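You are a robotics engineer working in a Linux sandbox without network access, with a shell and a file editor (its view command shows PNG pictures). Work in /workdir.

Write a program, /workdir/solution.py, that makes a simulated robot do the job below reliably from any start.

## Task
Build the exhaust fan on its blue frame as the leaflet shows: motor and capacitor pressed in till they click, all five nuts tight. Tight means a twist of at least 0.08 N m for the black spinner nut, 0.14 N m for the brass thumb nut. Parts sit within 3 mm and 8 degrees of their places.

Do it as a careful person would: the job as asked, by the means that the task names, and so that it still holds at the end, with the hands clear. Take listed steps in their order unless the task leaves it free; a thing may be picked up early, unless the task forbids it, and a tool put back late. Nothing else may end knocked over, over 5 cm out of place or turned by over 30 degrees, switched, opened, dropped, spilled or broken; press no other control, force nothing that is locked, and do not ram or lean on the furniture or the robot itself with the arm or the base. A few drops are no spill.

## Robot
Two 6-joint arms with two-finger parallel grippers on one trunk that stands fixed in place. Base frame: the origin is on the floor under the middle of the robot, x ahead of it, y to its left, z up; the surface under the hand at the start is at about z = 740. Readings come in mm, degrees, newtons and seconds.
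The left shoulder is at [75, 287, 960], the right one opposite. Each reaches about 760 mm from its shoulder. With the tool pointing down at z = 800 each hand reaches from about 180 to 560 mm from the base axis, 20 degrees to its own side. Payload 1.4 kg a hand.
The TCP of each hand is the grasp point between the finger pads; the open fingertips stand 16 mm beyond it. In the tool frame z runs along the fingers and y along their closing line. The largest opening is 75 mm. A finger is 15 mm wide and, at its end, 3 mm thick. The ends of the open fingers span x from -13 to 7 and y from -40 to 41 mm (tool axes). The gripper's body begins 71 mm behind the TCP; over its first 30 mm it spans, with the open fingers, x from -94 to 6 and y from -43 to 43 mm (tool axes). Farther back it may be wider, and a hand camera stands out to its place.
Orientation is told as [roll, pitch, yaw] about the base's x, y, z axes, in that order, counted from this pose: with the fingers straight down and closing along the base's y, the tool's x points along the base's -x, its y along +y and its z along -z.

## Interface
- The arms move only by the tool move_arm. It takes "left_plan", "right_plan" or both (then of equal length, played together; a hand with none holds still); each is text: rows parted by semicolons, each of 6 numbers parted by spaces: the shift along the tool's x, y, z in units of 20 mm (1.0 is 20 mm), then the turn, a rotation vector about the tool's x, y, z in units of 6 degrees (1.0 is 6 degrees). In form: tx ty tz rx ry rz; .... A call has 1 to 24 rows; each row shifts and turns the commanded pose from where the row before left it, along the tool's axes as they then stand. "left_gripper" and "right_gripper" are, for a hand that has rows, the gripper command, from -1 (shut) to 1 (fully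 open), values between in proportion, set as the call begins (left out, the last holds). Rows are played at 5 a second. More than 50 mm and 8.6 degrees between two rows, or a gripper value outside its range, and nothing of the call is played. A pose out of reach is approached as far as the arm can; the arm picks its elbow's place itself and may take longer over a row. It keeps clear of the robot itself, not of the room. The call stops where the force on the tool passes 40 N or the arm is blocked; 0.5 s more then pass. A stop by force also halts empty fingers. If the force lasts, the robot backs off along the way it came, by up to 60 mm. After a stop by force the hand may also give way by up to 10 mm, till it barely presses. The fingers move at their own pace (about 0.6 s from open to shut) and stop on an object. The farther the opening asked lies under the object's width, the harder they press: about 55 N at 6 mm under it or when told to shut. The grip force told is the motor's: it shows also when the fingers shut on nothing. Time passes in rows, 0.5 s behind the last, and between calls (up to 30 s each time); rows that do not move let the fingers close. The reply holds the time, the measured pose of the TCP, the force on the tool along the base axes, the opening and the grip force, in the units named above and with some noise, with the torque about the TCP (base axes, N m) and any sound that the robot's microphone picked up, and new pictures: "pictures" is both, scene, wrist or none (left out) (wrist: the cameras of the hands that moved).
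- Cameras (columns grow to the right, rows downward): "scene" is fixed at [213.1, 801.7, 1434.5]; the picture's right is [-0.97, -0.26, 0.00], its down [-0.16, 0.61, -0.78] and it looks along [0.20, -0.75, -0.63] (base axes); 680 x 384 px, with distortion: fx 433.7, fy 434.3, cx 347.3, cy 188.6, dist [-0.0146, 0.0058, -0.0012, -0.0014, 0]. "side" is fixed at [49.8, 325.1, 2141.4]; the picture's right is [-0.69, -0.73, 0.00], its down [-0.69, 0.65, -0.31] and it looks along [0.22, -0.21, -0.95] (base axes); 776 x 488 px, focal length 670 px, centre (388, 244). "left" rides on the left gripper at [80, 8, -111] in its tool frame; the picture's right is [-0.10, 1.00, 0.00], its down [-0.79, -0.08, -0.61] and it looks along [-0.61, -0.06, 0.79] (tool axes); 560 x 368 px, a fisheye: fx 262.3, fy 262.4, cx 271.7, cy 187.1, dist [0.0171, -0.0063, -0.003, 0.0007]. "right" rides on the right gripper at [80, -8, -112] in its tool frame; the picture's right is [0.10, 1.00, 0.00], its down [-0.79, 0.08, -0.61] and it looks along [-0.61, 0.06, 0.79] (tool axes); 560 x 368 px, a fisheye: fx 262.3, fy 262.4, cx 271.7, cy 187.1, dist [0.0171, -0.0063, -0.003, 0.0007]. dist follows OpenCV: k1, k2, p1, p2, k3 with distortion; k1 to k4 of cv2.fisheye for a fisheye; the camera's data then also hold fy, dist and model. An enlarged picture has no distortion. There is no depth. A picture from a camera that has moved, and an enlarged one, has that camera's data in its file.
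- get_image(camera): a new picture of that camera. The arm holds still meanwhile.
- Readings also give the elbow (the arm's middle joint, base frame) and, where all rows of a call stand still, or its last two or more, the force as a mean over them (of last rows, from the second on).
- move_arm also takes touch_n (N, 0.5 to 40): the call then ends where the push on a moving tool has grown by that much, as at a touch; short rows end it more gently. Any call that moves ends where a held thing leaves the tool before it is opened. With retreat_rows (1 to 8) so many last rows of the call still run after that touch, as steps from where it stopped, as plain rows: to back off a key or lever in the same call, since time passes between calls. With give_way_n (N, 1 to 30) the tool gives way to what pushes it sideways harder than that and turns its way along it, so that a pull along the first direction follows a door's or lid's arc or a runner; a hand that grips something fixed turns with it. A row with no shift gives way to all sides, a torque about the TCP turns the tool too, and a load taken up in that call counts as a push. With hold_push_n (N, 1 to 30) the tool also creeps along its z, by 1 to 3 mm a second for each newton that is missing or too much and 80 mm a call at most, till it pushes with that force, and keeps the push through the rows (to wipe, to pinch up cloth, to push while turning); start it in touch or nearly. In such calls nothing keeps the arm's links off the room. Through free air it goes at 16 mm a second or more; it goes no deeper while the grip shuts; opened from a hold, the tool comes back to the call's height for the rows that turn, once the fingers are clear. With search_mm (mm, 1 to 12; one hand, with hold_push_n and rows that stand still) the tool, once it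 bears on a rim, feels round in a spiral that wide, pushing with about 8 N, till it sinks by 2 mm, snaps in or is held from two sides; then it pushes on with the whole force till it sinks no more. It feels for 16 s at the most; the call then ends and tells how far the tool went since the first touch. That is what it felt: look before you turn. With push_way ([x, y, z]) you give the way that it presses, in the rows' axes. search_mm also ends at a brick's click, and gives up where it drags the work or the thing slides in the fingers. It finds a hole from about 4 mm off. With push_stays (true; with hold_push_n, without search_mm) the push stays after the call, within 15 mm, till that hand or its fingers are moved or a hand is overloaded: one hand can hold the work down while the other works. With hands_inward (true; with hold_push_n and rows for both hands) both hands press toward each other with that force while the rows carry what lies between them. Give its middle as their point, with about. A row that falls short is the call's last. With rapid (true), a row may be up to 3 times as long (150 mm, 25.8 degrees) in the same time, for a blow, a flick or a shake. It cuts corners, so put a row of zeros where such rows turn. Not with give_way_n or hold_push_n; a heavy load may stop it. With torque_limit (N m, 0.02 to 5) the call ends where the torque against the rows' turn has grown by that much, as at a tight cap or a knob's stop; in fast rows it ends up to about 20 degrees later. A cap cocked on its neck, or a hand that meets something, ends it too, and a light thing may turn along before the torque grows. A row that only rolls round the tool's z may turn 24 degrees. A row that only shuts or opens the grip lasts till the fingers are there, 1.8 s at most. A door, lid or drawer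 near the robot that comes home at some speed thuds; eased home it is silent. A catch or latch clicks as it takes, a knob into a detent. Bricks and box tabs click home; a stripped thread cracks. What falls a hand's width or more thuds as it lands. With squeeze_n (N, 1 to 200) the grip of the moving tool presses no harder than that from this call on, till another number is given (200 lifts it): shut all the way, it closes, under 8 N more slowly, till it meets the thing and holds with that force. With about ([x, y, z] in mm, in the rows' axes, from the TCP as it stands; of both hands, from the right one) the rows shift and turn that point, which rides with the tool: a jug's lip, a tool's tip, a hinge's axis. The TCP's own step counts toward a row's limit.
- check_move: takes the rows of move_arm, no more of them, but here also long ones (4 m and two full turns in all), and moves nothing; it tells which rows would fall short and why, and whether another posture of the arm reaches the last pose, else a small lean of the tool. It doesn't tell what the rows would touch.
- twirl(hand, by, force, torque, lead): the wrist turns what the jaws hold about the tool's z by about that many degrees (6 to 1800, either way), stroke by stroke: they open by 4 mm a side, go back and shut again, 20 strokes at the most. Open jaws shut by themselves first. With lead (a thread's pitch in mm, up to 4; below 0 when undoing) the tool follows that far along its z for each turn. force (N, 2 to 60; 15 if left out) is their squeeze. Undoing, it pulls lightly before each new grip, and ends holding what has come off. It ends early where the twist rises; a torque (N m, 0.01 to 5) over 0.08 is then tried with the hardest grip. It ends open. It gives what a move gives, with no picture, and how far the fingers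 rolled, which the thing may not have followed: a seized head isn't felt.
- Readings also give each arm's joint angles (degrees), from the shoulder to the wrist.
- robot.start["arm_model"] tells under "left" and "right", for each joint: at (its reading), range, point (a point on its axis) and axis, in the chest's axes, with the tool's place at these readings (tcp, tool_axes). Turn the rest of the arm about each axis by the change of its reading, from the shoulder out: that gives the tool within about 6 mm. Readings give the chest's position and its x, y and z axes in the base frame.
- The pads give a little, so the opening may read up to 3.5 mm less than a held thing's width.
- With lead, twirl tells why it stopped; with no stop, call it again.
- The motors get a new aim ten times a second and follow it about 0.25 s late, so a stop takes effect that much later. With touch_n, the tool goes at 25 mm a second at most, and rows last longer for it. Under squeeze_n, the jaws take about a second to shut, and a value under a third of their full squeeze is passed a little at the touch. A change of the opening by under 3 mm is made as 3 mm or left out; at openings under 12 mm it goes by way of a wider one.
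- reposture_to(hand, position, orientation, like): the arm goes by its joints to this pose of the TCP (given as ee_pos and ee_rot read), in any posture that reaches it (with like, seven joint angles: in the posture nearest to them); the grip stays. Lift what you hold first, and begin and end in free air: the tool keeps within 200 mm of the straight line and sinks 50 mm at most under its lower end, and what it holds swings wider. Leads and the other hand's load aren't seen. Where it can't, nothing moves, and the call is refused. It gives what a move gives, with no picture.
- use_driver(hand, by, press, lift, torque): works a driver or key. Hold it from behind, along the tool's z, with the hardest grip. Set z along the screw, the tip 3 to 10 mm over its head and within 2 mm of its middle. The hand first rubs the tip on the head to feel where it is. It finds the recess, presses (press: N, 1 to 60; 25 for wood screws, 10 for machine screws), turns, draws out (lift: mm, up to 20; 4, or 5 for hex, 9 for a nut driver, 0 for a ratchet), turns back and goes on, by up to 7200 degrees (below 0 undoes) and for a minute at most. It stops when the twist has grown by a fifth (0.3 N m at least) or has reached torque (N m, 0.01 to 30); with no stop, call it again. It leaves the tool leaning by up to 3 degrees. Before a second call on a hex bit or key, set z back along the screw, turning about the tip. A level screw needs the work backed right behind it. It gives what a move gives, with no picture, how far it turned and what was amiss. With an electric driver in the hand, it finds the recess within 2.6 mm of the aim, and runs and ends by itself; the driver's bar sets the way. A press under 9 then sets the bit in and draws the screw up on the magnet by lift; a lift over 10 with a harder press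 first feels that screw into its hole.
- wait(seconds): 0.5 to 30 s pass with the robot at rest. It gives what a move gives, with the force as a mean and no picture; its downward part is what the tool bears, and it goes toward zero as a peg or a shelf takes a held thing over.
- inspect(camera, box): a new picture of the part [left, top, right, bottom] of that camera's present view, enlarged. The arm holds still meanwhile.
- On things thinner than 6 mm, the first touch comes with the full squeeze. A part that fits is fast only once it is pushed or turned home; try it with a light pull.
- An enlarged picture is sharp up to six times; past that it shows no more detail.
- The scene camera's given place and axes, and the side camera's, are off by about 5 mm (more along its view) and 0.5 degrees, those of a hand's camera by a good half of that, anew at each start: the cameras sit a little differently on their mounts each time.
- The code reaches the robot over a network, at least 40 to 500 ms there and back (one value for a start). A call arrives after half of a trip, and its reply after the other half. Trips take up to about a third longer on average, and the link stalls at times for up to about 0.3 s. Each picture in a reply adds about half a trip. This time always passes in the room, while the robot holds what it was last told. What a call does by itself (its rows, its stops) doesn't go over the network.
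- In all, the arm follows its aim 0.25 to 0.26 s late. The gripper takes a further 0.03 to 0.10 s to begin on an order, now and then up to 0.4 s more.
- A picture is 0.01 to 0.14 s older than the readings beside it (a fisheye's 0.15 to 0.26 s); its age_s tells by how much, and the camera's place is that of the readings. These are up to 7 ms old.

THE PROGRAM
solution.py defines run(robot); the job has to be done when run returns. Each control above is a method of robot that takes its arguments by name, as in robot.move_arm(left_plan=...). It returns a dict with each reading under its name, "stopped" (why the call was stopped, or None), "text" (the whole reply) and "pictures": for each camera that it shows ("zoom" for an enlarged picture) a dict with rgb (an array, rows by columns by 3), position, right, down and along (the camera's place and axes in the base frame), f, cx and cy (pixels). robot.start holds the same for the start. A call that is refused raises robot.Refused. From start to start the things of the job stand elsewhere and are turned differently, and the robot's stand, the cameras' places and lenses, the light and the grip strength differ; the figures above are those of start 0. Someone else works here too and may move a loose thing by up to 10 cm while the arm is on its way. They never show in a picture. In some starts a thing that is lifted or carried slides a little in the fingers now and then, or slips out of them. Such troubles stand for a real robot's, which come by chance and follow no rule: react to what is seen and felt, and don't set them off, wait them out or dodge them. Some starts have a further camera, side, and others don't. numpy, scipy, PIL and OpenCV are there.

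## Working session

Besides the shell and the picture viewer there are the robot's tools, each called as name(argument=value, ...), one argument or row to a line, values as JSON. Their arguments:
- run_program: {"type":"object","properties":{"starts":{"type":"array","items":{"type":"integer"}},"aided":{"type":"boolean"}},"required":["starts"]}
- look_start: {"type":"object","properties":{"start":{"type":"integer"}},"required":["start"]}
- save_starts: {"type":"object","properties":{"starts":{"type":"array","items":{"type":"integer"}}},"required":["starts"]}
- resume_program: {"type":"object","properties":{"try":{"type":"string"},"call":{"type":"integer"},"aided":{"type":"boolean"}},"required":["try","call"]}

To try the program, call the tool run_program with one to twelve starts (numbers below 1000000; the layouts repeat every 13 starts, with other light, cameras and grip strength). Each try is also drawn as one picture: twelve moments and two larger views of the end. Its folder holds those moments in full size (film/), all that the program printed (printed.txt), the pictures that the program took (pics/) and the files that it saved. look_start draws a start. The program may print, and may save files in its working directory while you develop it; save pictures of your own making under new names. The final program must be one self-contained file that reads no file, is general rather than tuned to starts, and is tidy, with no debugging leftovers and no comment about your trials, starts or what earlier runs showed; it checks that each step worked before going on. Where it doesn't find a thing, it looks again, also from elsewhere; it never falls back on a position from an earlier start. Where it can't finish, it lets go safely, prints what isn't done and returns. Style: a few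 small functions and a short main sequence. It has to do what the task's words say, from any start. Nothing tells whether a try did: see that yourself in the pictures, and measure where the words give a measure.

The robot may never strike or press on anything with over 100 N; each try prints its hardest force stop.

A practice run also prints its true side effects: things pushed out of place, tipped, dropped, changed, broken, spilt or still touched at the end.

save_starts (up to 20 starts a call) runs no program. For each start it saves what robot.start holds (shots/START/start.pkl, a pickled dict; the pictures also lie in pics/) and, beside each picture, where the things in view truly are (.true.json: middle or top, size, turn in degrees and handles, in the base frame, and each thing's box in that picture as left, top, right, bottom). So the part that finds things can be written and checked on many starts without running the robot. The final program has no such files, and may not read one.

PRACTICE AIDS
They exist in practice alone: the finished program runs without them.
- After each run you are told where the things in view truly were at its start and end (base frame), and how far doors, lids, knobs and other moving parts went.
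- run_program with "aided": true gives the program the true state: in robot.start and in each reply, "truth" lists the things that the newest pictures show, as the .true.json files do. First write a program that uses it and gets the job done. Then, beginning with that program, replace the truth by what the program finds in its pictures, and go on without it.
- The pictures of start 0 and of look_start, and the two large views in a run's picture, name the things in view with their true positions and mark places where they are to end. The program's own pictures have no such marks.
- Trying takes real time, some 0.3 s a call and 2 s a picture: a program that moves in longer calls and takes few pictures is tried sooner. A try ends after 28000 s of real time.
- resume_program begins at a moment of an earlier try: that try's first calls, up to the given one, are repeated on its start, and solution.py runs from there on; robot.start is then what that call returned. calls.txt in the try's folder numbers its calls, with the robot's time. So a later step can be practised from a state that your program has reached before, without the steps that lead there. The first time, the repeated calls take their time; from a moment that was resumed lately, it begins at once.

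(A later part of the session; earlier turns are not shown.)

```bash
cd /workdir && cat src/60_travel.py src/70_calibrate.py src/75_bench.py src/78_plan.py
```

```text
# ---------------------------------------------------------------- getting about

CLEAR_HEIGHT = TABLE + 145


def hover(hand, tool, load=None):
    """The pose lifted till the hand and its load pass over everything, and drawn in till it is in reach."""
    points = hand_corners(tool, FULLY_OPEN)
    if load:
        points = np.vstack([points, carry(tool @ load.held, load.shape.points)])
    tool = raised(tool, max(0, CLEAR_HEIGHT - points[:, 2].min()))
    inward = unit((SHOULDER[hand.side] - tool[:3, 3]) * [1, 1, 0])
    for _ in range(40):
        if hand.joints(tool)[2] > JOINT_LOW[2] + 3:
            break
        tool = moved(tool, np.r_[4 * inward, 0])
    return tool


def travel(hand, tool, **options):
    """Goes up, across above everything, and down to the pose."""
    start, end = hover(hand, hand.goal, hand.load), hover(hand, tool, hand.load)
    across = [hover(hand, hand.corrected(joints), hand.load)
              for joints in hand.swung(start, end, 34)]
    path = hand.straight(hand.goal, start, 25)
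    for before, after in zip([start] + across, across):
        path += hand.swung(before, after, 48)
    if norm(change_to(tool, end)) > 1:
        path += path[-1:] + hand.straight(end, tool, 25)
    stopped = hand.play(path, **options)
    if stopped:
        raise Trouble("the %s arm was stopped on its way: %s" % (hand.side, stopped))


def park(hand):
    outward = 1 if hand.side == "left" else -1
    aside = pose(SHOULDER[hand.side] + [190, 130 * outward, 30], tool_axes(35 * outward))
    if norm(change_to(aside, hand.goal)) > 20:
        travel(hand, aside)


def look_pose(hand, point, distance, twist=0.0, slant=0.0):
    """A pose in free air from which the camera sees the point just beyond the fingertips, as steeply as it can."""
    toward = bearing(point - SHOULDER[hand.side])
    for further, lean, share in itertools.product((0, 50, 100, 200), np.arange(slant - 10, 56, 5), (1, 0.5, 0)):
        axes = tool_axes(toward, lean) @ turn(z=twist * share)
        target = hand.mount[:3, 3] * [1, 0, 1] + (distance + further) * turn(y=-17)[:, 2]
        tool = pose(point - axes @ target, axes)
        if hand.slack(tool) > 6 and hand_corners(tool, FULLY_OPEN)[:, 2].min() > CLEAR_HEIGHT - 1:
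            return tool
    raise Trouble("the %s camera has no view of %s" % (hand.side, point.round()))


def look(hand, point, distance, twist=0.0, slant=0.0):
    travel(hand, look_pose(hand, np.asarray(point, float), distance, twist, slant))


# ---------------------------------------------------------------- calibration

CALIBRATION_LOOKS = [(300, 0, 0), (280, 55, 10), (380, 0, 25), (290, -55, 10), (270, 0, 35), (400, -25, 0)]
ERROR_SIZES = np.array([1, 1, 1.5, 5, 2, 3, 2, 2, 2, 0.4, 0.4, 0.4])


def find_mount(hand):
    """Finds where the camera sits on the hand, from the outline of the fingers."""
    tool = hand.tool
    view = hand.zoom(carry(tool, [(7, -hand.opening / 2 - 14, -20), (7, hand.opening / 2 + 14, -20), (0, 0, 30)]))
    view.camera, view.blockers = hand.mount, []
    outline = finger_outline(hand.opening)
    doubt = [6, 6, 6, 0.02, 0.02, 0.02]
    guesses = [pose(unit(hand.mount[:3, 3]) * depth) for depth in (-8, -4, 0, 4, 8)]
    fingers, share = max((fit(outline, pose(), [view], doubt, 8, start) for start in slide(outline, guesses, view, 14, 0)),
                         key=lambda result: result[1])
    if share > 0.6:
        hand.mount = inverse(fingers) @ hand.mount
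    return share > 0.6


def sight_frame(hand, near, yaws, reach):
    """Fits the frame in an enlarged picture while the arm's errors are still unknown."""
    view = hand.zoom(near + [(x, y, 40) for x in (-85 - reach, 85 + reach) for y in (-85 - reach, 85 + reach)])
    starts = slide(FRAME.shape, [pose(near, turn(z=yaw)) for yaw in yaws], view, reach + 15)[:6]
    doubt = [40, 40, 40, 8, 8, 10]
    rough = max((fit(FRAME.shape, start, [view], doubt, 16) for start in starts), key=lambda result: result[1])[0]
    place, share = max((fit(FRAME.shape, rough @ spun(90 * k), [view], doubt, 8) for k in range(4)),
                       key=lambda result: result[1])
    return (place, inverse(view.camera) @ place) if share > 0.6 else (None, None)


def blue_spot(hand):
    """The middle of the largest blue patch on the table that the camera shows."""
    view = hand.wide_view()
    for pixels in blobs(colour_masks(view.rgb)["blue"]):
        points = ground_points(view, pixels, TABLE + 5)
        middle = (np.percentile(points, 3, 0) + np.percentile(points, 97, 0)) / 2
        if 200 < middle[0] < 800 and abs(middle[1]) < 450 and 70 < np.ptp(points[:, :2], axis=0).min() < 320:
            return middle - 5 * UP
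    return None


def solve_errors(hands, sightings, frame):
    """The arms' errors that make all sightings agree on one frame lying flat. Gives it, and each sighting's miss."""
    def misses(values):
        for k, hand in enumerate(hands):
            hand.errors = values[12 * k:12 * k + 12]
        flat = pose((*values[24:26], TABLE), turn(z=values[26]))
        changes = [change_to(hand.camera_at(hand.corrected(angles)) @ seen, flat) for hand, angles, seen in sightings]
        return flat, np.array(changes) / [1, 1, 1, 0.25, 0.25, 0.25]

    start = np.r_[hands[0].errors, hands[1].errors, frame[:2, 3], bearing(frame[:, 0])]
    best = least_squares(lambda v: np.r_[misses(v)[1].ravel(), v[:24] / np.tile(ERROR_SIZES, 2)], start,
                         loss="soft_l1", f_scale=2).x
    flat, left_over = misses(best)
    return flat, norm(left_over, 1)


def calibrate(hands):
    """Looks at the frame from several sides with each hand, to learn the errors of its joints and camera."""
    sightings, frame = [], None
    for hand, other in (hands, hands[::-1]):
        park(other)
        spots = [(480, 80, TABLE), (420, -120, TABLE), (400, 250, TABLE)] if frame is None else [frame[:3, 3]] * 3
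        mounted, own = False, []
        for attempt in range(14):
            distance, twist, slant = CALIBRATION_LOOKS[attempt % len(CALIBRATION_LOOKS)]
            look(hand, frame[:3, 3] if own else spots[attempt % 3], distance + (0 if own else 70), twist, slant)
            mounted = mounted or find_mount(hand)
            place, seen = sight_frame(hand, frame[:3, 3], [bearing(frame[:, 0])], 15) if own else (None, None)
            if place is None:
                spot = blue_spot(hand)
                place, seen = (None, None) if spot is None else sight_frame(hand, spot, range(0, 90, 6), 25)
            if place is None or not mounted:
                continue
            own.append((hand, hand.angles, seen))
            frame, misses = solve_errors(hands, sightings + own, place)
            if misses.max() > 8:  # the frame has been moved: only the newest sighting still holds
                sightings, own = [], own[-1:]
                frame, _ = solve_errors(hands, own, place)
            if len(own) == len(CALIBRATION_LOOKS):
                break
        if len(own) < 3:
            raise Trouble("the frame was not found")
        sightings += own
    return frame


# ---------------------------------------------------------------- what stands on the table

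CELL, CORNER, CELLS = 2.0, np.array([0.0, -700.0]), (450, 700)
MARGINS = (1, 3, 5, 10)  # in cells


def cells_of(points):
    cells = np.clip(((points[..., :2] - CORNER) / CELL).round().astype(int), 0, np.array(CELLS) - 1)
    return cells[..., 0], cells[..., 1]


def disc(radius):
    return cv2.getStructuringElement(cv2.MORPH_ELLIPSE, (2 * int(radius) + 1,) * 2)


GROUND = np.stack([*(np.indices(CELLS) * CELL + CORNER[:, None, None]), np.full(CELLS, TABLE)], -1)


class Bench:
    """The hands, the frame, the board and the parts, as last seen."""

    def __init__(self, hands, frame):
        self.hands, self.frame, self.board, self.parts = hands, Part(FRAME, frame), None, []
        self.bare = np.zeros(CELLS, bool)  # where the table's top has been seen

    @property
    def things(self):
        return [self.frame] + self.parts + ([self.board] if self.board else [])

    @property
    def built(self):
        return [part for part in self.parts if part.seat is not None]

    def loose(self, kind):
        return [part for part in self.parts if part.kind is kind and part.seat is None]

    def put(self, thing, place):
        thing.place = place
        for part in self.built if thing is self.frame else []:
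            part.place = place @ part.seat

    def heights(self, *without):
        """A map of how high the things stand."""
        heights = np.where(norm(GROUND[..., :2], 2) < 120, TABLE + 500, TABLE).astype(np.float32)
        for thing in self.things:
            if thing not in without and thing.held is None:
                points = carry(thing.place, thing.shape.fine_points).astype(np.float32)
                np.maximum.at(heights, cells_of(points), points[:, 2])
        return heights

    def reliefs(self, *without):
        """The map of heights, with the things grown by each of the margins."""
        heights = self.heights(*without)
        return [cv2.dilate(heights, disc(margin)) for margin in MARGINS]

    def floor(self, point):
        on_board = self.board and BOARD.shape.distance(carry(inverse(self.board.place), [[*point[:2], TABLE + 4]]))[0] < 0
        return TABLE + (8 if on_board else 0)

    def blockers(self, *without):
        return [(thing.shape, thing.place) for thing in self.things
                if thing not in without and thing.held is None and thing.kind is not BOARD]

    def room(self, *without):
        """A map of how far it is to the nearest thing, step or edge."""
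        heights = self.heights(*without)
        known = self.bare | (heights > TABLE)
        free = [known & (abs(heights - level) < 1) for level in (TABLE, TABLE + 8)]
        return sum(cv2.distanceTransform(area.astype(np.uint8), cv2.DIST_L2, 5) for area in free) * CELL


# ---------------------------------------------------------------- choosing grips and routes

FINGERTIP = 16.3
SPINS = np.arange(0, 360, 10)
NEVER = 1e6


@dataclass
class Grips:
    """Ways to hold a kind of part: one row for each style, one column for each spin about the part's axis."""
    tools: np.ndarray  # the tool's poses in the part's axes
    widths: np.ndarray
    leans: np.ndarray  # of the fingers from the part's axis
    costs: np.ndarray


@dataclass
class Plan:
    hand: Hand
    part: Part
    grip: np.ndarray  # the tool's pose in the part's axes
    width: float
    goal: np.ndarray  # where the part is to go
    final: bool

    @property
    def opening(self):
        return opening_for(self.part.kind, self.width)


def opening_for(kind, width):
    return min(FULLY_OPEN, width + 2 * kind.room)


@cache
def finger_points(opening):
    tip, root = (Shape(Block(piece)) for piece in (FINGER_TIP, FINGER_ROOT))
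    points = np.vstack([tip.points, root.points[::3]]) + [0, opening / 2, 0]
    return np.vstack([points, points * [1, -1, 1]])


BODY_POINTS = np.vstack([point for shape in (PALM, CAMERA) for point in (shape.skin(19), shape.points[::40])])


def spread(tools, points):
    """The points of a hand at each of a stack of tool poses."""
    return points @ tools[:, :3, :3].transpose(0, 2, 1) + tools[:, None, :3, 3]


@cache
def grips_for(kind):
    def pinch(z, overreach, axes):
        return pose((0, kind.pinch_aside, z), axes) @ pose((0, 0, overreach - FINGERTIP))

    most = 150 if len(kind.tilts) > 1 else 50
    styles = [(pinch(z, overreach, tool_axes(0, lean)), kind.width, lean, rank + abs(lean) / 25)
              for rank, (z, overreach) in enumerate(kind.pinches) for lean in range(-most, most + 1, 5)]
    length = 2 * kind.shape.middle[2]
    if 90 in kind.tilts and length < 60:
        styles += [(pinch(length / 2, 5, turn(x=way) @ FINGERS_DOWN), length, 90, 6) for way in (90, -90)]
    tools = np.array([[spun(spin) @ style[0] for spin in SPINS] for style in styles])
    widths, leans, costs = (np.array(column, float) for column in list(zip(*styles))[1:])
    costs = np.repeat(costs[:, None], len(SPINS), 1)
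    period = kind.symmetry // 10 or 1
    for row, width in enumerate(widths):
        fingers = finger_points(opening_for(kind, width))
        gaps = [kind.shape.distance(spread(tools[row, :period], points).reshape(-1, 3)).reshape(period, -1).min(1)
                for points in (fingers[fingers[:, 2] > -5], fingers[fingers[:, 2] <= -5], BODY_POINTS)]
        clear = (gaps[0] > 1) & (gaps[1] > 3) & (gaps[2] > 9)
        costs[row] += np.tile(np.where(clear, 0, NEVER), len(SPINS) // period)
    if kind.pinch_aside:
        costs[:, SPINS % 90 != 0] = NEVER
    return Grips(tools, widths, leans, costs)


def grip_costs(hand, kind, place, reliefs, rise=40):
    """What each grip costs for a part at a place, when the hand comes down from the given rise."""
    grips = grips_for(kind)
    tools = place @ grips.tools
    rows, columns = np.nonzero((grips.costs < NEVER) & (tools[..., 2, 2] < -0.52) & (abs(tools[..., 2, 1]) < 0.66))
    tools = tools[rows, columns]
    slack = np.minimum(hand.slack(tools), hand.slack(pose(rise * UP) @ tools))
    costs = np.full(grips.costs.shape, NEVER)
    for width in set(grips.widths):
        chosen = (slack > 4) & (grips.widths[rows] == width)
        fingers, body = (spread(tools[chosen], points) for points in (finger_points(opening_for(kind, width)), BODY_POINTS))
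        at_fingers, at_body = cells_of(fingers), cells_of(body)
        tight = [(fingers[..., 2] - relief[at_fingers]).min(1) < 1.4 for relief in reliefs]
        tight += [(body[..., 2] - relief[at_body]).min(1) < gap for relief, gap in zip(reliefs[2:], (3, 12))]
        costs[rows[chosen], columns[chosen]] = np.dot([NEVER, 6, 2, 0.7, NEVER, 3], tight) + np.maximum(
            30 - slack[chosen], 0) ** 2 / 100
    return costs + grips.costs + 8 * abs((place @ grips.tools)[..., 2, 1])


def lying(place):
    """The rotation of a part laid down with its top toward x."""
    over = place[:3, :3] if abs(place[2, 2]) < 0.7 else turn(y=90)
    return turn(z=-bearing(over[:, 2])) @ over


def resting(kind, spot, rotation):
    return pose(spot - UP * (kind.shape.points @ rotation[2]).min(), rotation) @ pose(-kind.shape.middle * [0, 0, rotation[2, 2] < 0.7])


def free_spots(bench, part, keep_clear):
    """Some places, well apart, where the part could be set down."""
    room = np.where(keep_clear(GROUND), 0, bench.room(part))
    room = np.minimum(room - part.shape.reach, cv2.distanceTransform((room > 0).astype(np.uint8), cv2.DIST_L2, 5) * CELL
                      - part.shape.reach)
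    room[(abs(GROUND[..., 1]) > 330) | (GROUND[..., 0] > 600)] = 0
    spots = []
    for x, y in itertools.product((280, 400, 500), (-240, -120, 0, 120, 240)):
        scores = np.minimum(room, 35) - 0.2 * norm(GROUND[..., :2] - (x, y), 2) - NEVER * (room < 8)
        spot = GROUND.reshape(-1, 3)[scores.argmax()].copy()
        if scores.max() > -NEVER / 2 and all(norm(spot[:2] - other[:2]) > 60 for other in spots):
            spots.append(np.r_[spot[:2], bench.floor(spot)])
    return spots


def cheapest(starts, ends, symmetry):
    """The best grip for going from one table of costs to another: its cost, hand, style, spin and further spin."""
    shifts = range(0, len(SPINS), symmetry // 10 or 1)
    total = starts + np.min([np.roll(ends, -shift, -1) for shift in shifts], 0)
    hand, style, spin = np.unravel_index(total.argmin(), total.shape)
    shift = min(shifts, key=lambda shift: ends[hand, style, (spin + shift) % len(SPINS)])
    return total.min(), hand, style, spin, shift


def plan_move(bench, part, goals, symmetry, rise=40, straight=False, keep_clear=lambda points: points[..., 0] < 0):
    """The first move of the best route that takes the part to one of the goals, by way of free spots if need be.
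    With straight, it has to arrive with the fingers along its axis."""
    kind, reliefs, grips = part.kind, bench.reliefs(part), grips_for(part.kind)

    def costs_at(place, rise=40):
        return np.array([grip_costs(hand, kind, place, reliefs, rise) for hand in bench.hands])

    def options(start, targets):
        for place, ends, freedom, rest in targets:
            cost, *choice = cheapest(start, ends, freedom)
            yield cost + rest, place, rest == 0, choice

    def best(start, targets):
        return min(options(start, targets), key=lambda option: option[0])

    penalty = NEVER * (grips.leans != 0)[:, None] if straight else 0
    targets = [(goal, costs_at(goal, rise) + penalty, symmetry, 0) for goal in goals]
    here = costs_at(part.place)
    if best(here, targets)[0] > 12:
        spots = free_spots(bench, part, keep_clear)
        stages = [[resting(kind, spot, np.eye(3)) for spot in spots]]
        if part.tilt > 20:
            stages.append([resting(kind, spot, turn(z=yaw) @ lying(part.place)) for spot in spots for yaw in range(0, 360, 30)])
        for stage, freedom in zip(stages, (0, kind.symmetry)):
            tables = [(place, costs_at(place)) for place in stage]
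            onward = [(place, table, freedom, 8 + best(table, targets)[0]) for place, table in tables]
            targets += sorted(onward, key=lambda target: target[3])[:16]
    cost, place, final, (hand, style, spin, shift) = best(here, targets)
    if cost >= NEVER:
        raise Trouble("no grip takes the %s to its place" % kind.name)
    return Plan(bench.hands[hand], part, grips.tools[style, spin], grips.widths[style], place @ spun(SPINS[shift]), final)
```

```bash
cd /workdir && cat src/82_handle.py src/86_install.py exp/e4.py dev/hooks.py dev/lib.py dev/build.sh dev/t7.py dev/t4.py dev/t5.py dev/log.py
```

```text
# ---------------------------------------------------------------- picking up and setting down

def around(points, reach):
    return np.vstack([points + reach * way for way in np.r_[np.eye(3), -np.eye(3)]])


def picture_of(bench, hand, points, *without):
    view = hand.zoom(points)
    view.blockers += bench.blockers(*without)
    return view


def sight(bench, hand, thing, reach):
    """Looks at a thing from where the hand is, and notes its pose. Tells if it is there."""
    view = picture_of(bench, hand, around(thing.points[::5], reach), thing)
    place, mark = examine(thing.kind, view, [thing.place], reach)
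    if mark > 0.45:
        bench.put(thing, place)
    return mark > 0.45


def sight_load(hand, view):
    """Notes how the held part sits between the fingers. Tells how well it showed."""
    part, tool = hand.load, hand.tool
    view = copy(view)
    view.blockers = hand_shapes(tool, hand.opening)
    place, share = fit_well(part.shape, tool @ part.held, view, [2, 1, 2, 1.5, 3, 1.5], 14, tool[:3, :3])
    if share > 0.4:
        part.held = inverse(tool) @ place
    return share


def backed_off(tool, distance):
    """The pose moved as nearly upward as the fingers can go without moving sideways."""
    return moved(tool, distance * unit(UP - tool[2, 1] * tool[:3, 1]))


def pick(bench, plan):
    """Takes the part. Tells if it did: one that lies otherwise than planned needs a new plan."""
    hand, part, planned = plan.hand, plan.part, plan.part.place
    travel(hand, backed_off(planned @ plan.grip, 40), opening=plan.opening)
    for height, within, reach in ((40, 4, 14), (17, 1.2, 5)):
        hand.settle(backed_off(part.place @ plan.grip, height), within)
        if not sight(bench, hand, part, reach):
            raise Trouble("the %s is not where it was" % part.kind.name)
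        if abs(change_to(part.place, planned)).max() > 12:
            return False
    hand.move(backed_off(part.place @ plan.grip, 1), 6)
    hand.settle(part.place @ plan.grip, 0.9, 2)
    part.held = inverse(hand.tool) @ part.place
    part.held[1, 3] = inverse(plan.grip)[1, 3]
    hand.stay(opening=0)
    hand.load = part
    hand.shift(np.r_[40 * UP, 0, 0, 0], 10)
    if not -4.5 < hand.opening - plan.width < 2:
        raise Trouble("the fingers missed the %s" % part.kind.name)
    return True


def let_go(bench, hand, opening):
    part, hand.load = hand.load, None
    bench.put(part, hand.tool @ part.held)
    part.held = None
    hand.stay(opening=opening)


def set_down(bench, plan):
    hand, part = plan.hand, plan.part
    travel(hand, raised(plan.goal, 30) @ inverse(part.held))
    sight_load(hand, hand.zoom(carry(hand.tool @ part.held, part.shape.points)))
    hand.move(raised(plan.goal, 6) @ inverse(part.held), 8)
    hand.settle(raised(plan.goal, 4) @ inverse(part.held), 1.2)
    hand.shift(np.r_[-6.5 * UP, 0, 0, 0], 3)
    let_go(bench, hand, plan.opening)
    bench.put(part, plan.goal)
    hand.move(backed_off(hand.tool, 30), 10)
    if not sight(bench, hand, part, 10):
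        raise Trouble("the %s did not stay where it was put" % part.kind.name)


def fetch(bench, part, goals, symmetry, **wishes):
    """Gets the part into a hand that can take it to one of the goals, setting it down on the way if need be."""
    for _ in range(7):
        plan = plan_move(bench, part, goals, symmetry, **wishes)
        for other in bench.hands:
            if other is not plan.hand:
                park(other)
        if pick(bench, plan):
            if plan.final:
                return plan
            set_down(bench, plan)
    raise Trouble("the %s could not be brought into reach" % part.kind.name)


# ---------------------------------------------------------------- bringing the frame within reach

def stud_points(frame):
    return carry(frame, [(*stud, 0) for stud in STUDS])


def covers(frame, points, margin):
    return abs(carry(inverse(frame), points)[..., :2]).max(-1) < 80 + margin


def choose_site(bench):
    """A place for the frame at which a hand can stand upright over every stud, with little in the way."""
    light = [part for part in bench.parts if part.kind not in (DUCT, GUARD, SPACER)]
    room = bench.room(bench.frame, *light) * (bench.heights(bench.frame, *light) == TABLE)
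    plate = np.array(list(itertools.product(np.linspace(-80, 80, 17), np.linspace(-80, 80, 17), [0])))
    outlines = [part.points[::10] for part in light]

    def cost(site):
        far = {side: norm((stud_points(site) - SHOULDER[side])[:, :2], 1) for side in SHOULDER}
        strain = {side: np.maximum(far[side] - 400, 0) ** 2 / 1000 + NEVER * (far[side] > 450) for side in far}
        gap = room[cells_of(carry(site, plate))].min()
        if gap < 8:
            return NEVER
        return (np.minimum(strain["right"], strain["left"] + 2).sum() + max(far["right"].mean() - 450, 0) / 10
                + max(far["left"].mean() - 450, 0) / 10 + max(25 - gap, 0) / 4 + max(300 - site[0, 3], 0) / 20
                + sum(2 * covers(site, outline, 12).any() for outline in outlines))

    sites = [pose((x, y, TABLE), turn(z=yaw)) for x in range(260, 421, 10) for y in range(-200, 201, 10)
             for yaw in range(0, 90, 15)]
    site = min(sites, key=cost)
    if cost(site) >= NEVER:
        raise Trouble("there is no room to work on the frame")
    return site


def bring_frame(bench):
    site = choose_site(bench)

    def in_the_way(points):
        return covers(site, points, 25) | covers(bench.frame.place, points, 10)

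    for part in bench.parts:
        if covers(site, part.points, 12).any():
            rotation = np.eye(3) if part.tilt < 20 else part.place[:3, :3]
            spots = [resting(part.kind, spot, rotation) for spot in free_spots(bench, part, in_the_way)]
            set_down(bench, fetch(bench, part, spots, 0, keep_clear=in_the_way))
    set_down(bench, fetch(bench, bench.frame, [site], 90))


# ---------------------------------------------------------------- building parts in

@dataclass
class Step:
    kind: Kind
    seat: np.ndarray  # the part's pose in the frame's axes
    entry: float  # how far above its seat the part meets the rim or the tip that guides it
    guides: list  # where that happens, in the frame's axes
    press: float = 0  # N, to make it click
    twist: float = 0  # N m, to make it tight


def on_shaft(kind, z, **rest):
    return Step(kind, pose(z * UP), SHAFT_TOP - z, [(0, 0, SHAFT_TOP)], **rest)


def on_studs(kind, z, studs, face=0.0, **rest):
    return Step(kind, pose((*np.mean(studs, 0), z)), STUD_TOP - z - face, [(*stud, STUD_TOP) for stud in studs], **rest)


STEPS = [Step(MOTOR, pose(5 * UP), 15.5, [(0, 0, 20)], press=30),
         Step(CAPACITOR, pose((*SMALL_CUP, 5)), 13.5, [(*SMALL_CUP, 18)], press=30),
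         on_shaft(COLLAR, 44), on_shaft(ROTOR, 56), on_shaft(SPINNER, 86, twist=0.08),
         *(on_studs(SPACER, 5, [stud]) for stud in STUDS),
         on_studs(DUCT, 51, STUDS, face=30), on_studs(GUARD, 84, STUDS),
         *(on_studs(NUT, 87, [stud], twist=0.14) for stud in STUDS)]


def sight_work(bench, hand, step):
    """Looks at the held part and its place together, and notes the poses of both."""
    frame, part = bench.frame, hand.load
    whole = picture_of(bench, hand, frame.points[::5], frame)
    close = picture_of(bench, hand, around(np.vstack([carry(hand.tool @ part.held, part.shape.points[::5]),
                                                      carry(frame.place, step.guides)]), 6), frame)
    share = sight_load(hand, close)
    for view in (whole, close):
        view.blockers = hand.view_blockers() + bench.blockers(frame)
    place, frame_share = fit(FRAME.shape, frame.place, [whole, close], [3, 3, 2, 0.5, 0.5, 2], 12)
    bench.put(frame, place)
    return share, frame_share, whole, close
def state(hand,bench,step,seat,tag=''):
    p=inverse(bench.frame.place@seat)@hand.tool@hand.load.held
    say(tag,'part rel seat',p[:3,3],turn_of(p),'F',hand.force,'aim-read',change_to(hand.aim,hand.reading)[:3],'w',hand.opening,extra(hand.reply)[60:400])
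def approach(bench,step):
    part=bench.loose(step.kind)[0]
    plan=fetch(bench,part,[bench.frame.place@step.seat],step.kind.symmetry,rise=step.entry+12,straight=step.twist>0)
    hand=plan.hand; seat=step.seat@inverse(bench.frame.place@step.seat)@plan.goal
    at=lambda h: raised(bench.frame.place@seat,h)@inverse(part.held)
    travel(hand,at(step.entry+14))
    for gap,within in((12,2),(4,.6),(3,.5)):
        hand.settle(at(step.entry+gap),within); old=bench.frame.place
        a,b,whole,close=sight_work(bench,hand,step); say('  shares',a,b,'frame moved',change_to(bench.frame.place,old)); state(hand,bench,step,seat,'looked')
        snap(close,[(FRAME.shape,bench.frame.place)],'close'); close.blockers=hand_shapes(hand.tool,hand.opening); snap(close,[(part.shape,hand.tool@part.held)],'held')
    hand.settle(at(step.entry+2),.5); state(hand,bench,step,seat,'ready')
    return plan,seat
def lower(bench,step,plan,seat):
    hand=plan.hand
    r=hand.shift([0,0,-(step.entry+2+5),0,0,0],3,touch_n=8); state(hand,bench,step,seat,'lowered %s'%r)
def finish(bench,plan,seat):
    hand=plan.hand; part=plan.part
    let_go(bench,hand,plan.opening); part.seat=seat; hand.shift([0,0,35,0,0,0],10)
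    v=picture_of(bench,hand,around(carry(bench.frame.place@seat,part.shape.points[::5]),25),part,bench.frame); P,q=fit(part.shape,bench.frame.place@seat,[v],[3,3,4,2,2,5],12)
    v.blockers=hand.view_blockers()+[(part.shape,P)]+bench.blockers(part,bench.frame); F,q2=fit(FRAME.shape,bench.frame.place,[v],[3,3,2,.5,.5,2],12); bench.put(bench.frame,F)
    say('AFTER',part.kind.name,q,q2,change_to(P,F@seat),truth(part.kind.name.split()[0]),truth('frame')); snap(v,[(FRAME.shape,F)],'after')
def main(robot):
    if embedded(): bench=restore(robot,embedded())
    else:
        hands=[Hand(robot,s) for s in('left','right')]
        F=calibrate(hands); bench=truth_bench(robot,hands,F); checkpoint(bench,'found')
        bring_frame(bench); checkpoint(bench,'frame')
    for step in STEPS[:2]:
        plan,seat=approach(bench,step); hand=plan.hand; lower(bench,step,plan,seat)
        for k in range(5):
            r=hand.shift([0,0,-3,0,0,0],3); state(hand,bench,step,seat,'push %s'%r)
            if 'click' in hand.reply['text'] or r: break
        hand.shift([0,0,3*k+2,0,0,0],6); state(hand,bench,step,seat,'eased')
        finish(bench,plan,seat); checkpoint(bench,step.kind.name)
run=guarded(main)


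# ================================================================ DEV HOOKS (not in the final file)
import pickle, time, traceback, os
np.set_printoptions(precision=2, suppress=True, linewidth=220)
DEV = dict(log=[], n=0, out=None, clock=0, truth=None, t0=time.time(), pics=0, calls=0)
def say(*a):
    if DEV['out'] is None: DEV['out'] = open('dev.txt', 'w')
    DEV['out'].write('%6.1f #%d ' % (DEV['clock'], DEV['calls']) + ' '.join(str(np.round(x, 2)) if isinstance(x, (np.ndarray, float)) else str(x) for x in a) + '\n'); DEV['out'].flush()
def overlay(view, items, gamma=0.7):
    im = (255*(view.rgb[..., ::-1]/255.)**gamma).astype(np.uint8).copy()
    for k, (shape, place) in enumerate(items):
        e = view.edges_of(shape, place)
        if len(e):
            for u in view.pixels(carry(place, e[:, :3])):
                cv2.circle(im, tuple((u*16).astype(int)), 12, [(0,255,0),(255,0,255),(0,255,255),(255,255,0)][k%4], -1, cv2.LINE_AA, 4)
    return im
def snap(view, items=(), tag=''):
    cv2.imwrite('o%04d_%s.jpg' % (DEV['calls'], tag), overlay(view, items), [1, 88])
class Spy:
    def __init__(self, robot): self._r = robot; self.start = robot.start; self.Refused = robot.Refused; DEV['truth'] = robot.start.get('truth')
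    def __getattr__(self, name):
        def f(**k):
            r = getattr(self._r, name)(**k); DEV['calls'] += 1
            DEV['clock'] = r.get('clock', DEV['clock']); DEV['pics'] += len(r.get('pictures') or {})
            if r.get('truth'): DEV['truth'] = r['truth']
            DEV['log'].append((name, k, {a: b for a, b in r.items() if a != 'pictures'}, {a: {x: y for x, y in b.items() if x != 'rgb'} for a, b in (r.get('pictures') or {}).items()}))
            if r.get('stopped'): say('STOPPED', name, r['stopped'])
            return r
        return f
def truth(word):
    return [t for t in DEV['truth'] if word in t['name']]
def extra(r):
    """The reply's text without the readings."""
    return ' | '.join(l for l in r['text'].split('\n') if not l.startswith(('left_', 'right_', 'chest', 'clock')))
def guarded(main):
    def run(robot):
        try: main(Spy(robot))
        except Exception: say(traceback.format_exc()); print(traceback.format_exc()[-120:])
        say('END pics', DEV['pics'], 'real', round(time.time()-DEV['t0']), 'cpu', round(time.process_time()))
        pickle.dump(DEV['log'], open('log.pkl', 'wb'))
    return run
KIND_WORDS = {'rotor': ROTOR, 'guard': GUARD, 'duct': DUCT, 'motor': MOTOR, 'spacer': SPACER, 'capacitor': CAPACITOR, 'spinner': SPINNER, 'thumb': NUT, 'collar': COLLAR}
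ALL_KINDS = {k.name: k for k in LOOSE_KINDS + [FRAME, BOARD]}
def pp(p):
    return '[%.1f %.1f %.1f|t%.1f b%.0f y%.1f]' % (*p[:3, 3], angle_between(p[:3, 2], UP), bearing(p[:3, 2]), bearing(p[:3, 0]))
def checkpoint(bench, tag):
    def part(p): return None if p is None else (p.kind.name, {k: v for k, v in vars(p).items() if k != 'kind'})
    hands = [dict({k: v for k, v in vars(h).items() if k not in ('robot', 'reply', 'load', 'lens')}, lens=dict(h.lens, rgb=h.lens['rgb'].shape)) for h in bench.hands]
    state = dict(hands=hands, frame=part(bench.frame), board=part(bench.board), parts=[part(p) for p in bench.parts], bare=np.packbits(bench.bare), calls=DEV['calls'],
                 reply={k: v for k, v in max((h.reply for h in bench.hands), key=lambda r: r['clock']).items() if k not in ('pictures', 'truth')})
    pickle.dump(state, open('ck_%d_%s.pkl' % (DEV['calls'], tag), 'wb')); say('CHECKPOINT', tag)
def restore(robot, state):
    def part(p): return None if p is None else Part(ALL_KINDS[p[0]], **p[1])
    hands = []
    for d in state['hands']:
        h = Hand.__new__(Hand); vars(h).update(d); h.robot = robot; h.reply = state['reply']; h.load = None; h.at_rest = False; h.lens = dict(h.lens, rgb=np.zeros(h.lens['rgb'], np.uint8)); hands.append(h); h.angles = d.get('angles', joints_for(h.side, h.reading))
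    bench = Bench(hands, None); bench.frame = part(state['frame']); bench.board = part(state['board']); bench.parts = [part(p) for p in state['parts']]
    bench.bare = np.unpackbits(state['bare'])[:CELLS[0]*CELLS[1]].reshape(CELLS) > 0; DEV['calls'] = state['calls']
    return bench
def embedded():
    import base64, zlib
    return pickle.loads(zlib.decompress(base64.b85decode(CK))) if 'CK' in globals() else None
def traced(name, show):
    inner = globals()[name]
    def f(*a, **k):
        r = inner(*a, **k); show(r, *a, **k); return r
    globals()[name] = f
def show_plan(p, *a, **k):
    t = p.part.place @ p.grip; u = p.goal @ p.grip
    say('PLAN', p.part.kind.name, p.hand.side, 'final' if p.final else 'via', pp(p.part.place), '->', pp(p.goal), 'w', p.width, 'lean %.0f -> %.0f' % (angle_between(t[:3, 2], -UP), angle_between(u[:3, 2], -UP)), 'j', p.hand.joints(t).round(), p.hand.joints(u).round())
traced('plan_move', show_plan)
def keep_view(view, tag, **more):
    names = {id(k.shape): n for n, k in ALL_KINDS.items()}; names.update({id(PALM): 'palm', id(FINGERS[1]): 'f1', id(FINGERS[-1]): 'f-1'})
    pickle.dump(dict(png=cv2.imencode('.png', view.rgb)[1], f=view.focal, c=view.centre, fisheye=view.fisheye, camera=view.camera, blockers=[(names.get(id(s)), p) for s, p in view.blockers], **more), open('v%04d_%s.pkl' % (DEV['calls'], tag), 'wb'))
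def show_examine(r, kind, view, guesses, *a):
    say('  examine', kind.name, 'mark %.2f' % r[1], None if r[0] is None else pp(r[0]), '' if r[0] is None or len(guesses) > 1 else 'moved %s' % change_to(r[0], guesses[0]).round(1))
    if r[1] < DEV.get('keep', 0.62): keep_view(view, 'ex', kind=kind.name, guesses=guesses, args=a, result=r)
    if DEV.get('snaps', 1): snap(view, [(kind.shape, guesses[0] if r[0] is None else r[0])], kind.name.split()[0])
traced('examine', show_examine)
traced('sight_load', lambda r, hand, view: say('  load share %.2f' % r, 'held', hand.load.held[:3, 3], turn_of(hand.load.held @ np.diag([-1, 1, -1, 1])), 'width', hand.opening))
traced('pick', lambda r, bench, plan: r and say('  picked', plan.part.kind.name, 'width', plan.hand.opening, 'force', plan.hand.force, 'held', plan.part.held[:3, 3], 'nominal', inverse(plan.grip)[:3, 3]))
def truth_bench(robot, hands, F):
    """A bench from the true state, with lying parts looked at."""
    bench = Bench(hands, F); T = []
    for h in hands: park(h)
    robot.get_image(camera='scene'); lists = [robot.start['truth'], DEV['truth']]
    for h in hands:
        look(h, (380, 200 if h.side == 'left' else -200, TABLE), 380); h.wide_view(); lists.append(DEV['truth']); park(h)
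    for t in sum(map(list, lists), []):
        if not any(t['name'] == u['name'] and norm(np.subtract(t['centre'], u['centre'])) < 8 for u in T): T.append(t)
    shift = (F[:3, 3] - [t for t in T if 'frame' in t['name']][0]['centre']) * [1, 1, 0]
    for t in T:
        k = [KIND_WORDS[w] for w in KIND_WORDS if w in t['name']]
        if not k: continue
        k = k[0]; c = np.array(t['centre']) + shift
        place = pose((*c[:2], t['foot_top_z'][0]), turn(z=t['yaw']))
        if t['tilt'] > 20:
            h = hands[int(c[1] < 0)]; look(h, c, 230); v = h.zoom(around(c[None], k.shape.reach + 20))
            place, _ = examine(k, v, list(resting_poses(k, v, min((b.mean(0) for b in blobs(v.colours[k.colour])[:3]), key=lambda m: norm(m - v.pixels(c)[0])), TABLE)), 20 if k is MOTOR else 14); park(h)
        bench.parts.append(Part(k, place))
    row = np.array([p.place[:3, 3] for p in bench.loose(SPACER)])
    bench.board = Part(BOARD, pose((row[:, 0].mean() - 45, row[:, 1].mean(), TABLE)))
    bench.bare = (GROUND[..., 0] > row[:, 0].mean() - 165) & (GROUND[..., 0] < 620) & (abs(GROUND[..., 1]) < 350)
    return bench
"""Loads src/*.py into this namespace (dev only) and adds drawing helpers."""
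import glob as _g, pickle, os, sys, time
for _f in sorted(_g.glob('/workdir/src/*.py')): exec(compile(open(_f).read(), _f, 'exec'))
np.set_printoptions(precision=2, suppress=True, linewidth=200)
def overlay(view, items, sc=1, gamma=0.7):
    im = (255*(view.rgb[..., ::-1]/255.)**gamma).astype(np.uint8)
    im = cv2.resize(im, None, fx=sc, fy=sc, interpolation=cv2.INTER_CUBIC)
    for k, (shape, place) in enumerate(items):
        e = view.edges_of(shape, place)
        if len(e):
            for u in view.pixels(carry(place, e[:, :3])):
                cv2.circle(im, tuple((((u+.5)*sc-.5)*16).astype(int)), 12, [(0,255,0),(255,0,255),(0,255,255),(255,255,0)][k%4], -1, cv2.LINE_AA, 4)
    return im
def sheet(ims, cols=3, out='/workdir/v/m.png', size=None):
    if size: ims = [cv2.resize(i, None, fx=size/max(i.shape[:2]), fy=size/max(i.shape[:2]), interpolation=cv2.INTER_AREA) for i in ims]
    H = max(i.shape[0] for i in ims); W = max(i.shape[1] for i in ims)
    ims = [cv2.copyMakeBorder(i, 0, H-i.shape[0], 0, W-i.shape[1], 0) for i in ims]
    ims += [ims[0]*0]*(-len(ims) % cols)
    cv2.imwrite(out, np.vstack([np.hstack(ims[i:i+cols]) for i in range(0, len(ims), cols)]))
def label(im, s, y=14):
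    cv2.putText(im, str(s), (3, y), 0, .5, (0, 0, 0), 3); cv2.putText(im, str(s), (3, y), 0, .5, (0, 255, 255), 1); return im
def load_ck(path):
    src=open('/workdir/dev/hooks.py').read(); g=globals()
    a=src.index('def restore'); b=src.index('def embedded')
    g['ALL_KINDS']={k.name:k for k in LOOSE_KINDS+[FRAME,BOARD]}; g['DEV']={}
    exec(src[a:b],g); a=src.index('def pp'); exec(src[a:src.index('def checkpoint')],g)
    return g['restore'](None,pickle.load(open(path,'rb')))
def load_view(path):
    d=pickle.load(open(path,'rb')); S={k.name:k.shape for k in LOOSE_KINDS+[FRAME,BOARD]}; S.update({'palm':PALM,'f1':FINGERS[1],'f-1':FINGERS[-1]})
    pic=dict(rgb=cv2.imdecode(d['png'],1),f=d['f'][0],fy=d['f'][1],cx=d['c'][0],cy=d['c'][1])
    if d['fisheye'] is not None: pic.update(model='fisheye',dist=d['fisheye'])
    if 'kind' in d: d['kind']={k.name:k for k in LOOSE_KINDS+[FRAME,BOARD]}[d['kind']]
    return View(pic,d['camera'],[(S[n],p) for n,p in d['blockers'] if n]),d
#!/bin/bash
# usage: dev/build.sh [experiment.py [checkpoint.pkl]]   (no argument: the plain final file)
cd /workdir
if [ -z "$1" ]; then cat src/*.py > solution.py; else cat src/*.py dev/hooks.py "$1" > solution.py; fi
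if [ -n "$2" ]; then python3 -c "
import base64,zlib,sys
print('CK=%r'%base64.b85encode(zlib.compress(open(sys.argv[1],'rb').read())))" "$2" >> solution.py; fi
python3 -m py_compile solution.py && wc -l solution.py
import sys,glob; sys.path.insert(0,'/workdir/dev')
from lib import *
ims=[]
for f in sys.argv[1:]:
    v,d=load_view(f); t=time.time(); P,q=examine(d['kind'],v,d['guesses'],*d['args']); print(f,d['kind'].name,'was %.2f now %.2f'%(d['result'][1],q),None if P is None else (P[:3,3],P[:3,2],P[:3,1]),'%.1fs'%(time.time()-t))
    ims.append(label(overlay(v,[(d['kind'].shape,d['guesses'][0] if P is None else P)]),f[-24:-4]+' %.2f'%q))
sheet(ims,min(4,len(ims)),size=400 if len(ims)>2 else None)
import sys; sys.path.insert(0,'/workdir/dev')
from lib import *
V=pickle.load(open('runs/010_start4/views.pkl','rb'))+pickle.load(open('runs/010_start5/views.pkl','rb'))
K={'rotor':ROTOR,'guard':GUARD,'duct':DUCT,'motor':MOTOR,'spacer':SPACER,'capacitor':CAPACITOR,'spinner':SPINNER,'thumb':NUT,'collar':COLLAR}
rival={NUT:COLLAR,COLLAR:NUT,CAPACITOR:SPACER,SPACER:CAPACITOR,MOTOR:CAPACITOR}
out={}
for i,d in enumerate(V):
    k=[K[w] for w in K if w in d['t']['name']]
    if not k: continue
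    k=k[0]; v=View(d['pic'],d['camera'],hand_shapes(d['tool'],d['opening'])); c=np.array(d['t']['centre'])-[5.4,0,0]+([0,-0,0] if i>36 else [0,7,0])
    if k is SPACER: c[2]=824
    fl=748 if d['t']['foot_top_z'][0]>=746 else 740; t=time.time(); px=v.pixels(c)[0] if k is not MOTOR else min((b.mean(0) for b in blobs(v.colours['grey'])[:3]),key=lambda m:norm(m-v.pixels(c)[0])); P,q=examine(k,v,list(resting_poses(k,v,px,fl)),20 if k in(MOTOR,DUCT,GUARD,ROTOR) else 14); dt=time.time()-t
    s='%d:%.2f'%(i,q)
    if P is not None:
        s+='/t%d(%d)/z%.0f'%(angle_between(P[:3,2],UP),d['t']['tilt'],carry(P,k.shape.points)[:,2].min()-740)
        if k is CAPACITOR: s+='/L%.1f/y%d'%(label_evidence(v,P),bearing(P[:,2]))
    if k in rival: s+='/r%.2f'%examine(rival[k],v,list(resting_poses(rival[k],v,px,fl)),14)[1]
    out.setdefault(k.name,[]).append(s); out[k.name+' time']=[str(round(dt,1))]
for k in out: print(k,' '.join(out[k]))
"""Offline planning test on all layouts from truth."""
import sys; sys.path.insert(0,'/workdir/dev')
from lib import *
import json,glob
K={'rotor':ROTOR,'guard':GUARD,'duct':DUCT,'motor':MOTOR,'spacer':SPACER,'capacitor':CAPACITOR,'spinner':SPINNER,'thumb':NUT,'collar':COLLAR}
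class R: pass
def bench_of(s,rng):
    r=R(); r.start=pickle.load(open(f'shots/{s}/start.pkl','rb')); hands=[Hand(r,x) for x in('left','right')]
    T={}
    for f in glob.glob(f'shots/{s}/pics/*.true.json'):
        for t in json.load(open(f))['things']: T[(t['name'],tuple(t['centre']))]=t
    T=list(T.values()); t=[t for t in T if 'frame' in t['name']][0]
    b=Bench(hands,pose((t['centre'][0]-5,t['centre'][1],TABLE),turn(z=t['yaw'])))
    for t in T:
        k=[K[w] for w in K if w in t['name']]
        if not k: continue
        k=k[0]; c=np.array(t['centre'])-[5,0,0]
        p=pose((*c[:2],t['foot_top_z'][0]),turn(z=t['yaw']))
        if t['tilt']>20: p=resting(k,np.r_[c[:2],TABLE],turn(z=rng.uniform(0,360))@turn(y=90))
        b.parts.append(Part(k,p))
    row=np.array([p.place[:3,3] for p in b.loose(SPACER)])
    b.board=Part(BOARD,pose((row[:,0].mean()-45,row[:,1].mean(),TABLE)))
    b.bare=(GROUND[...,0]>row[:,0].mean()-165)&(GROUND[...,0]<620)&(abs(GROUND[...,1])<350)
    return b
if __name__=='__main__':
  for s in map(int,sys.argv[1:]):
    b=bench_of(s,np.random.default_rng(s)); t=time.time(); site=choose_site(b); print(s,len(b.parts),'site',site[:2,3],bearing(site[:,0]).round(),[p.kind.name for p in b.parts if covers(site,p.points,12).any()],{k:norm((stud_points(site)-SHOULDER[k])[:,:2],1).round() for k in SHOULDER},'%.1fs'%(time.time()-t))
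import sys,pickle,numpy as np
np.set_printoptions(precision=1,suppress=True,linewidth=200)
run,a,b=sys.argv[1],int(sys.argv[2]),int(sys.argv[3]); off=int(sys.argv[4]) if len(sys.argv)>4 else 0
L=pickle.load(open(f'runs/{run}/log.pkl','rb'))
for i,(n,k,r,p) in enumerate(L,1+off):
    if a<=i<=b:
        s='left' if 'left_plan' in k or k.get('camera')=='left' or k.get('hand')=='left' else 'right'
        o={x:y for x,y in k.items() if not x.endswith('plan')}
        if n=='move_arm':
            rows=np.array([[float(v) for v in q.split()] for q in k[s+'_plan'].split(';')]); o['n']=len(rows); o['sum']=(rows.sum(0)*[20,20,20,6,6,6]).round(1).tolist()
        if s+'_ee_pos' in r: print(i,r['clock'],n[:5],s[0],o,r[s+'_ee_pos'],r[s+'_ee_rot'],'F',r[s+'_ft_force'],'T',r[s+'_wrist_torque'],'w',r[s+'_width'],r['stopped'] or '')
        else: print(i,n,o,[(q['position'],q.get('age_s')) for q in p.values()])
        ex=[l for l in r['text'].split('\n') if l and not l.startswith(('left_','right_','chest','clock','truth')) and 'it has an f' not in l]
        if ex: print('     ',' | '.join(ex)[:500])
```

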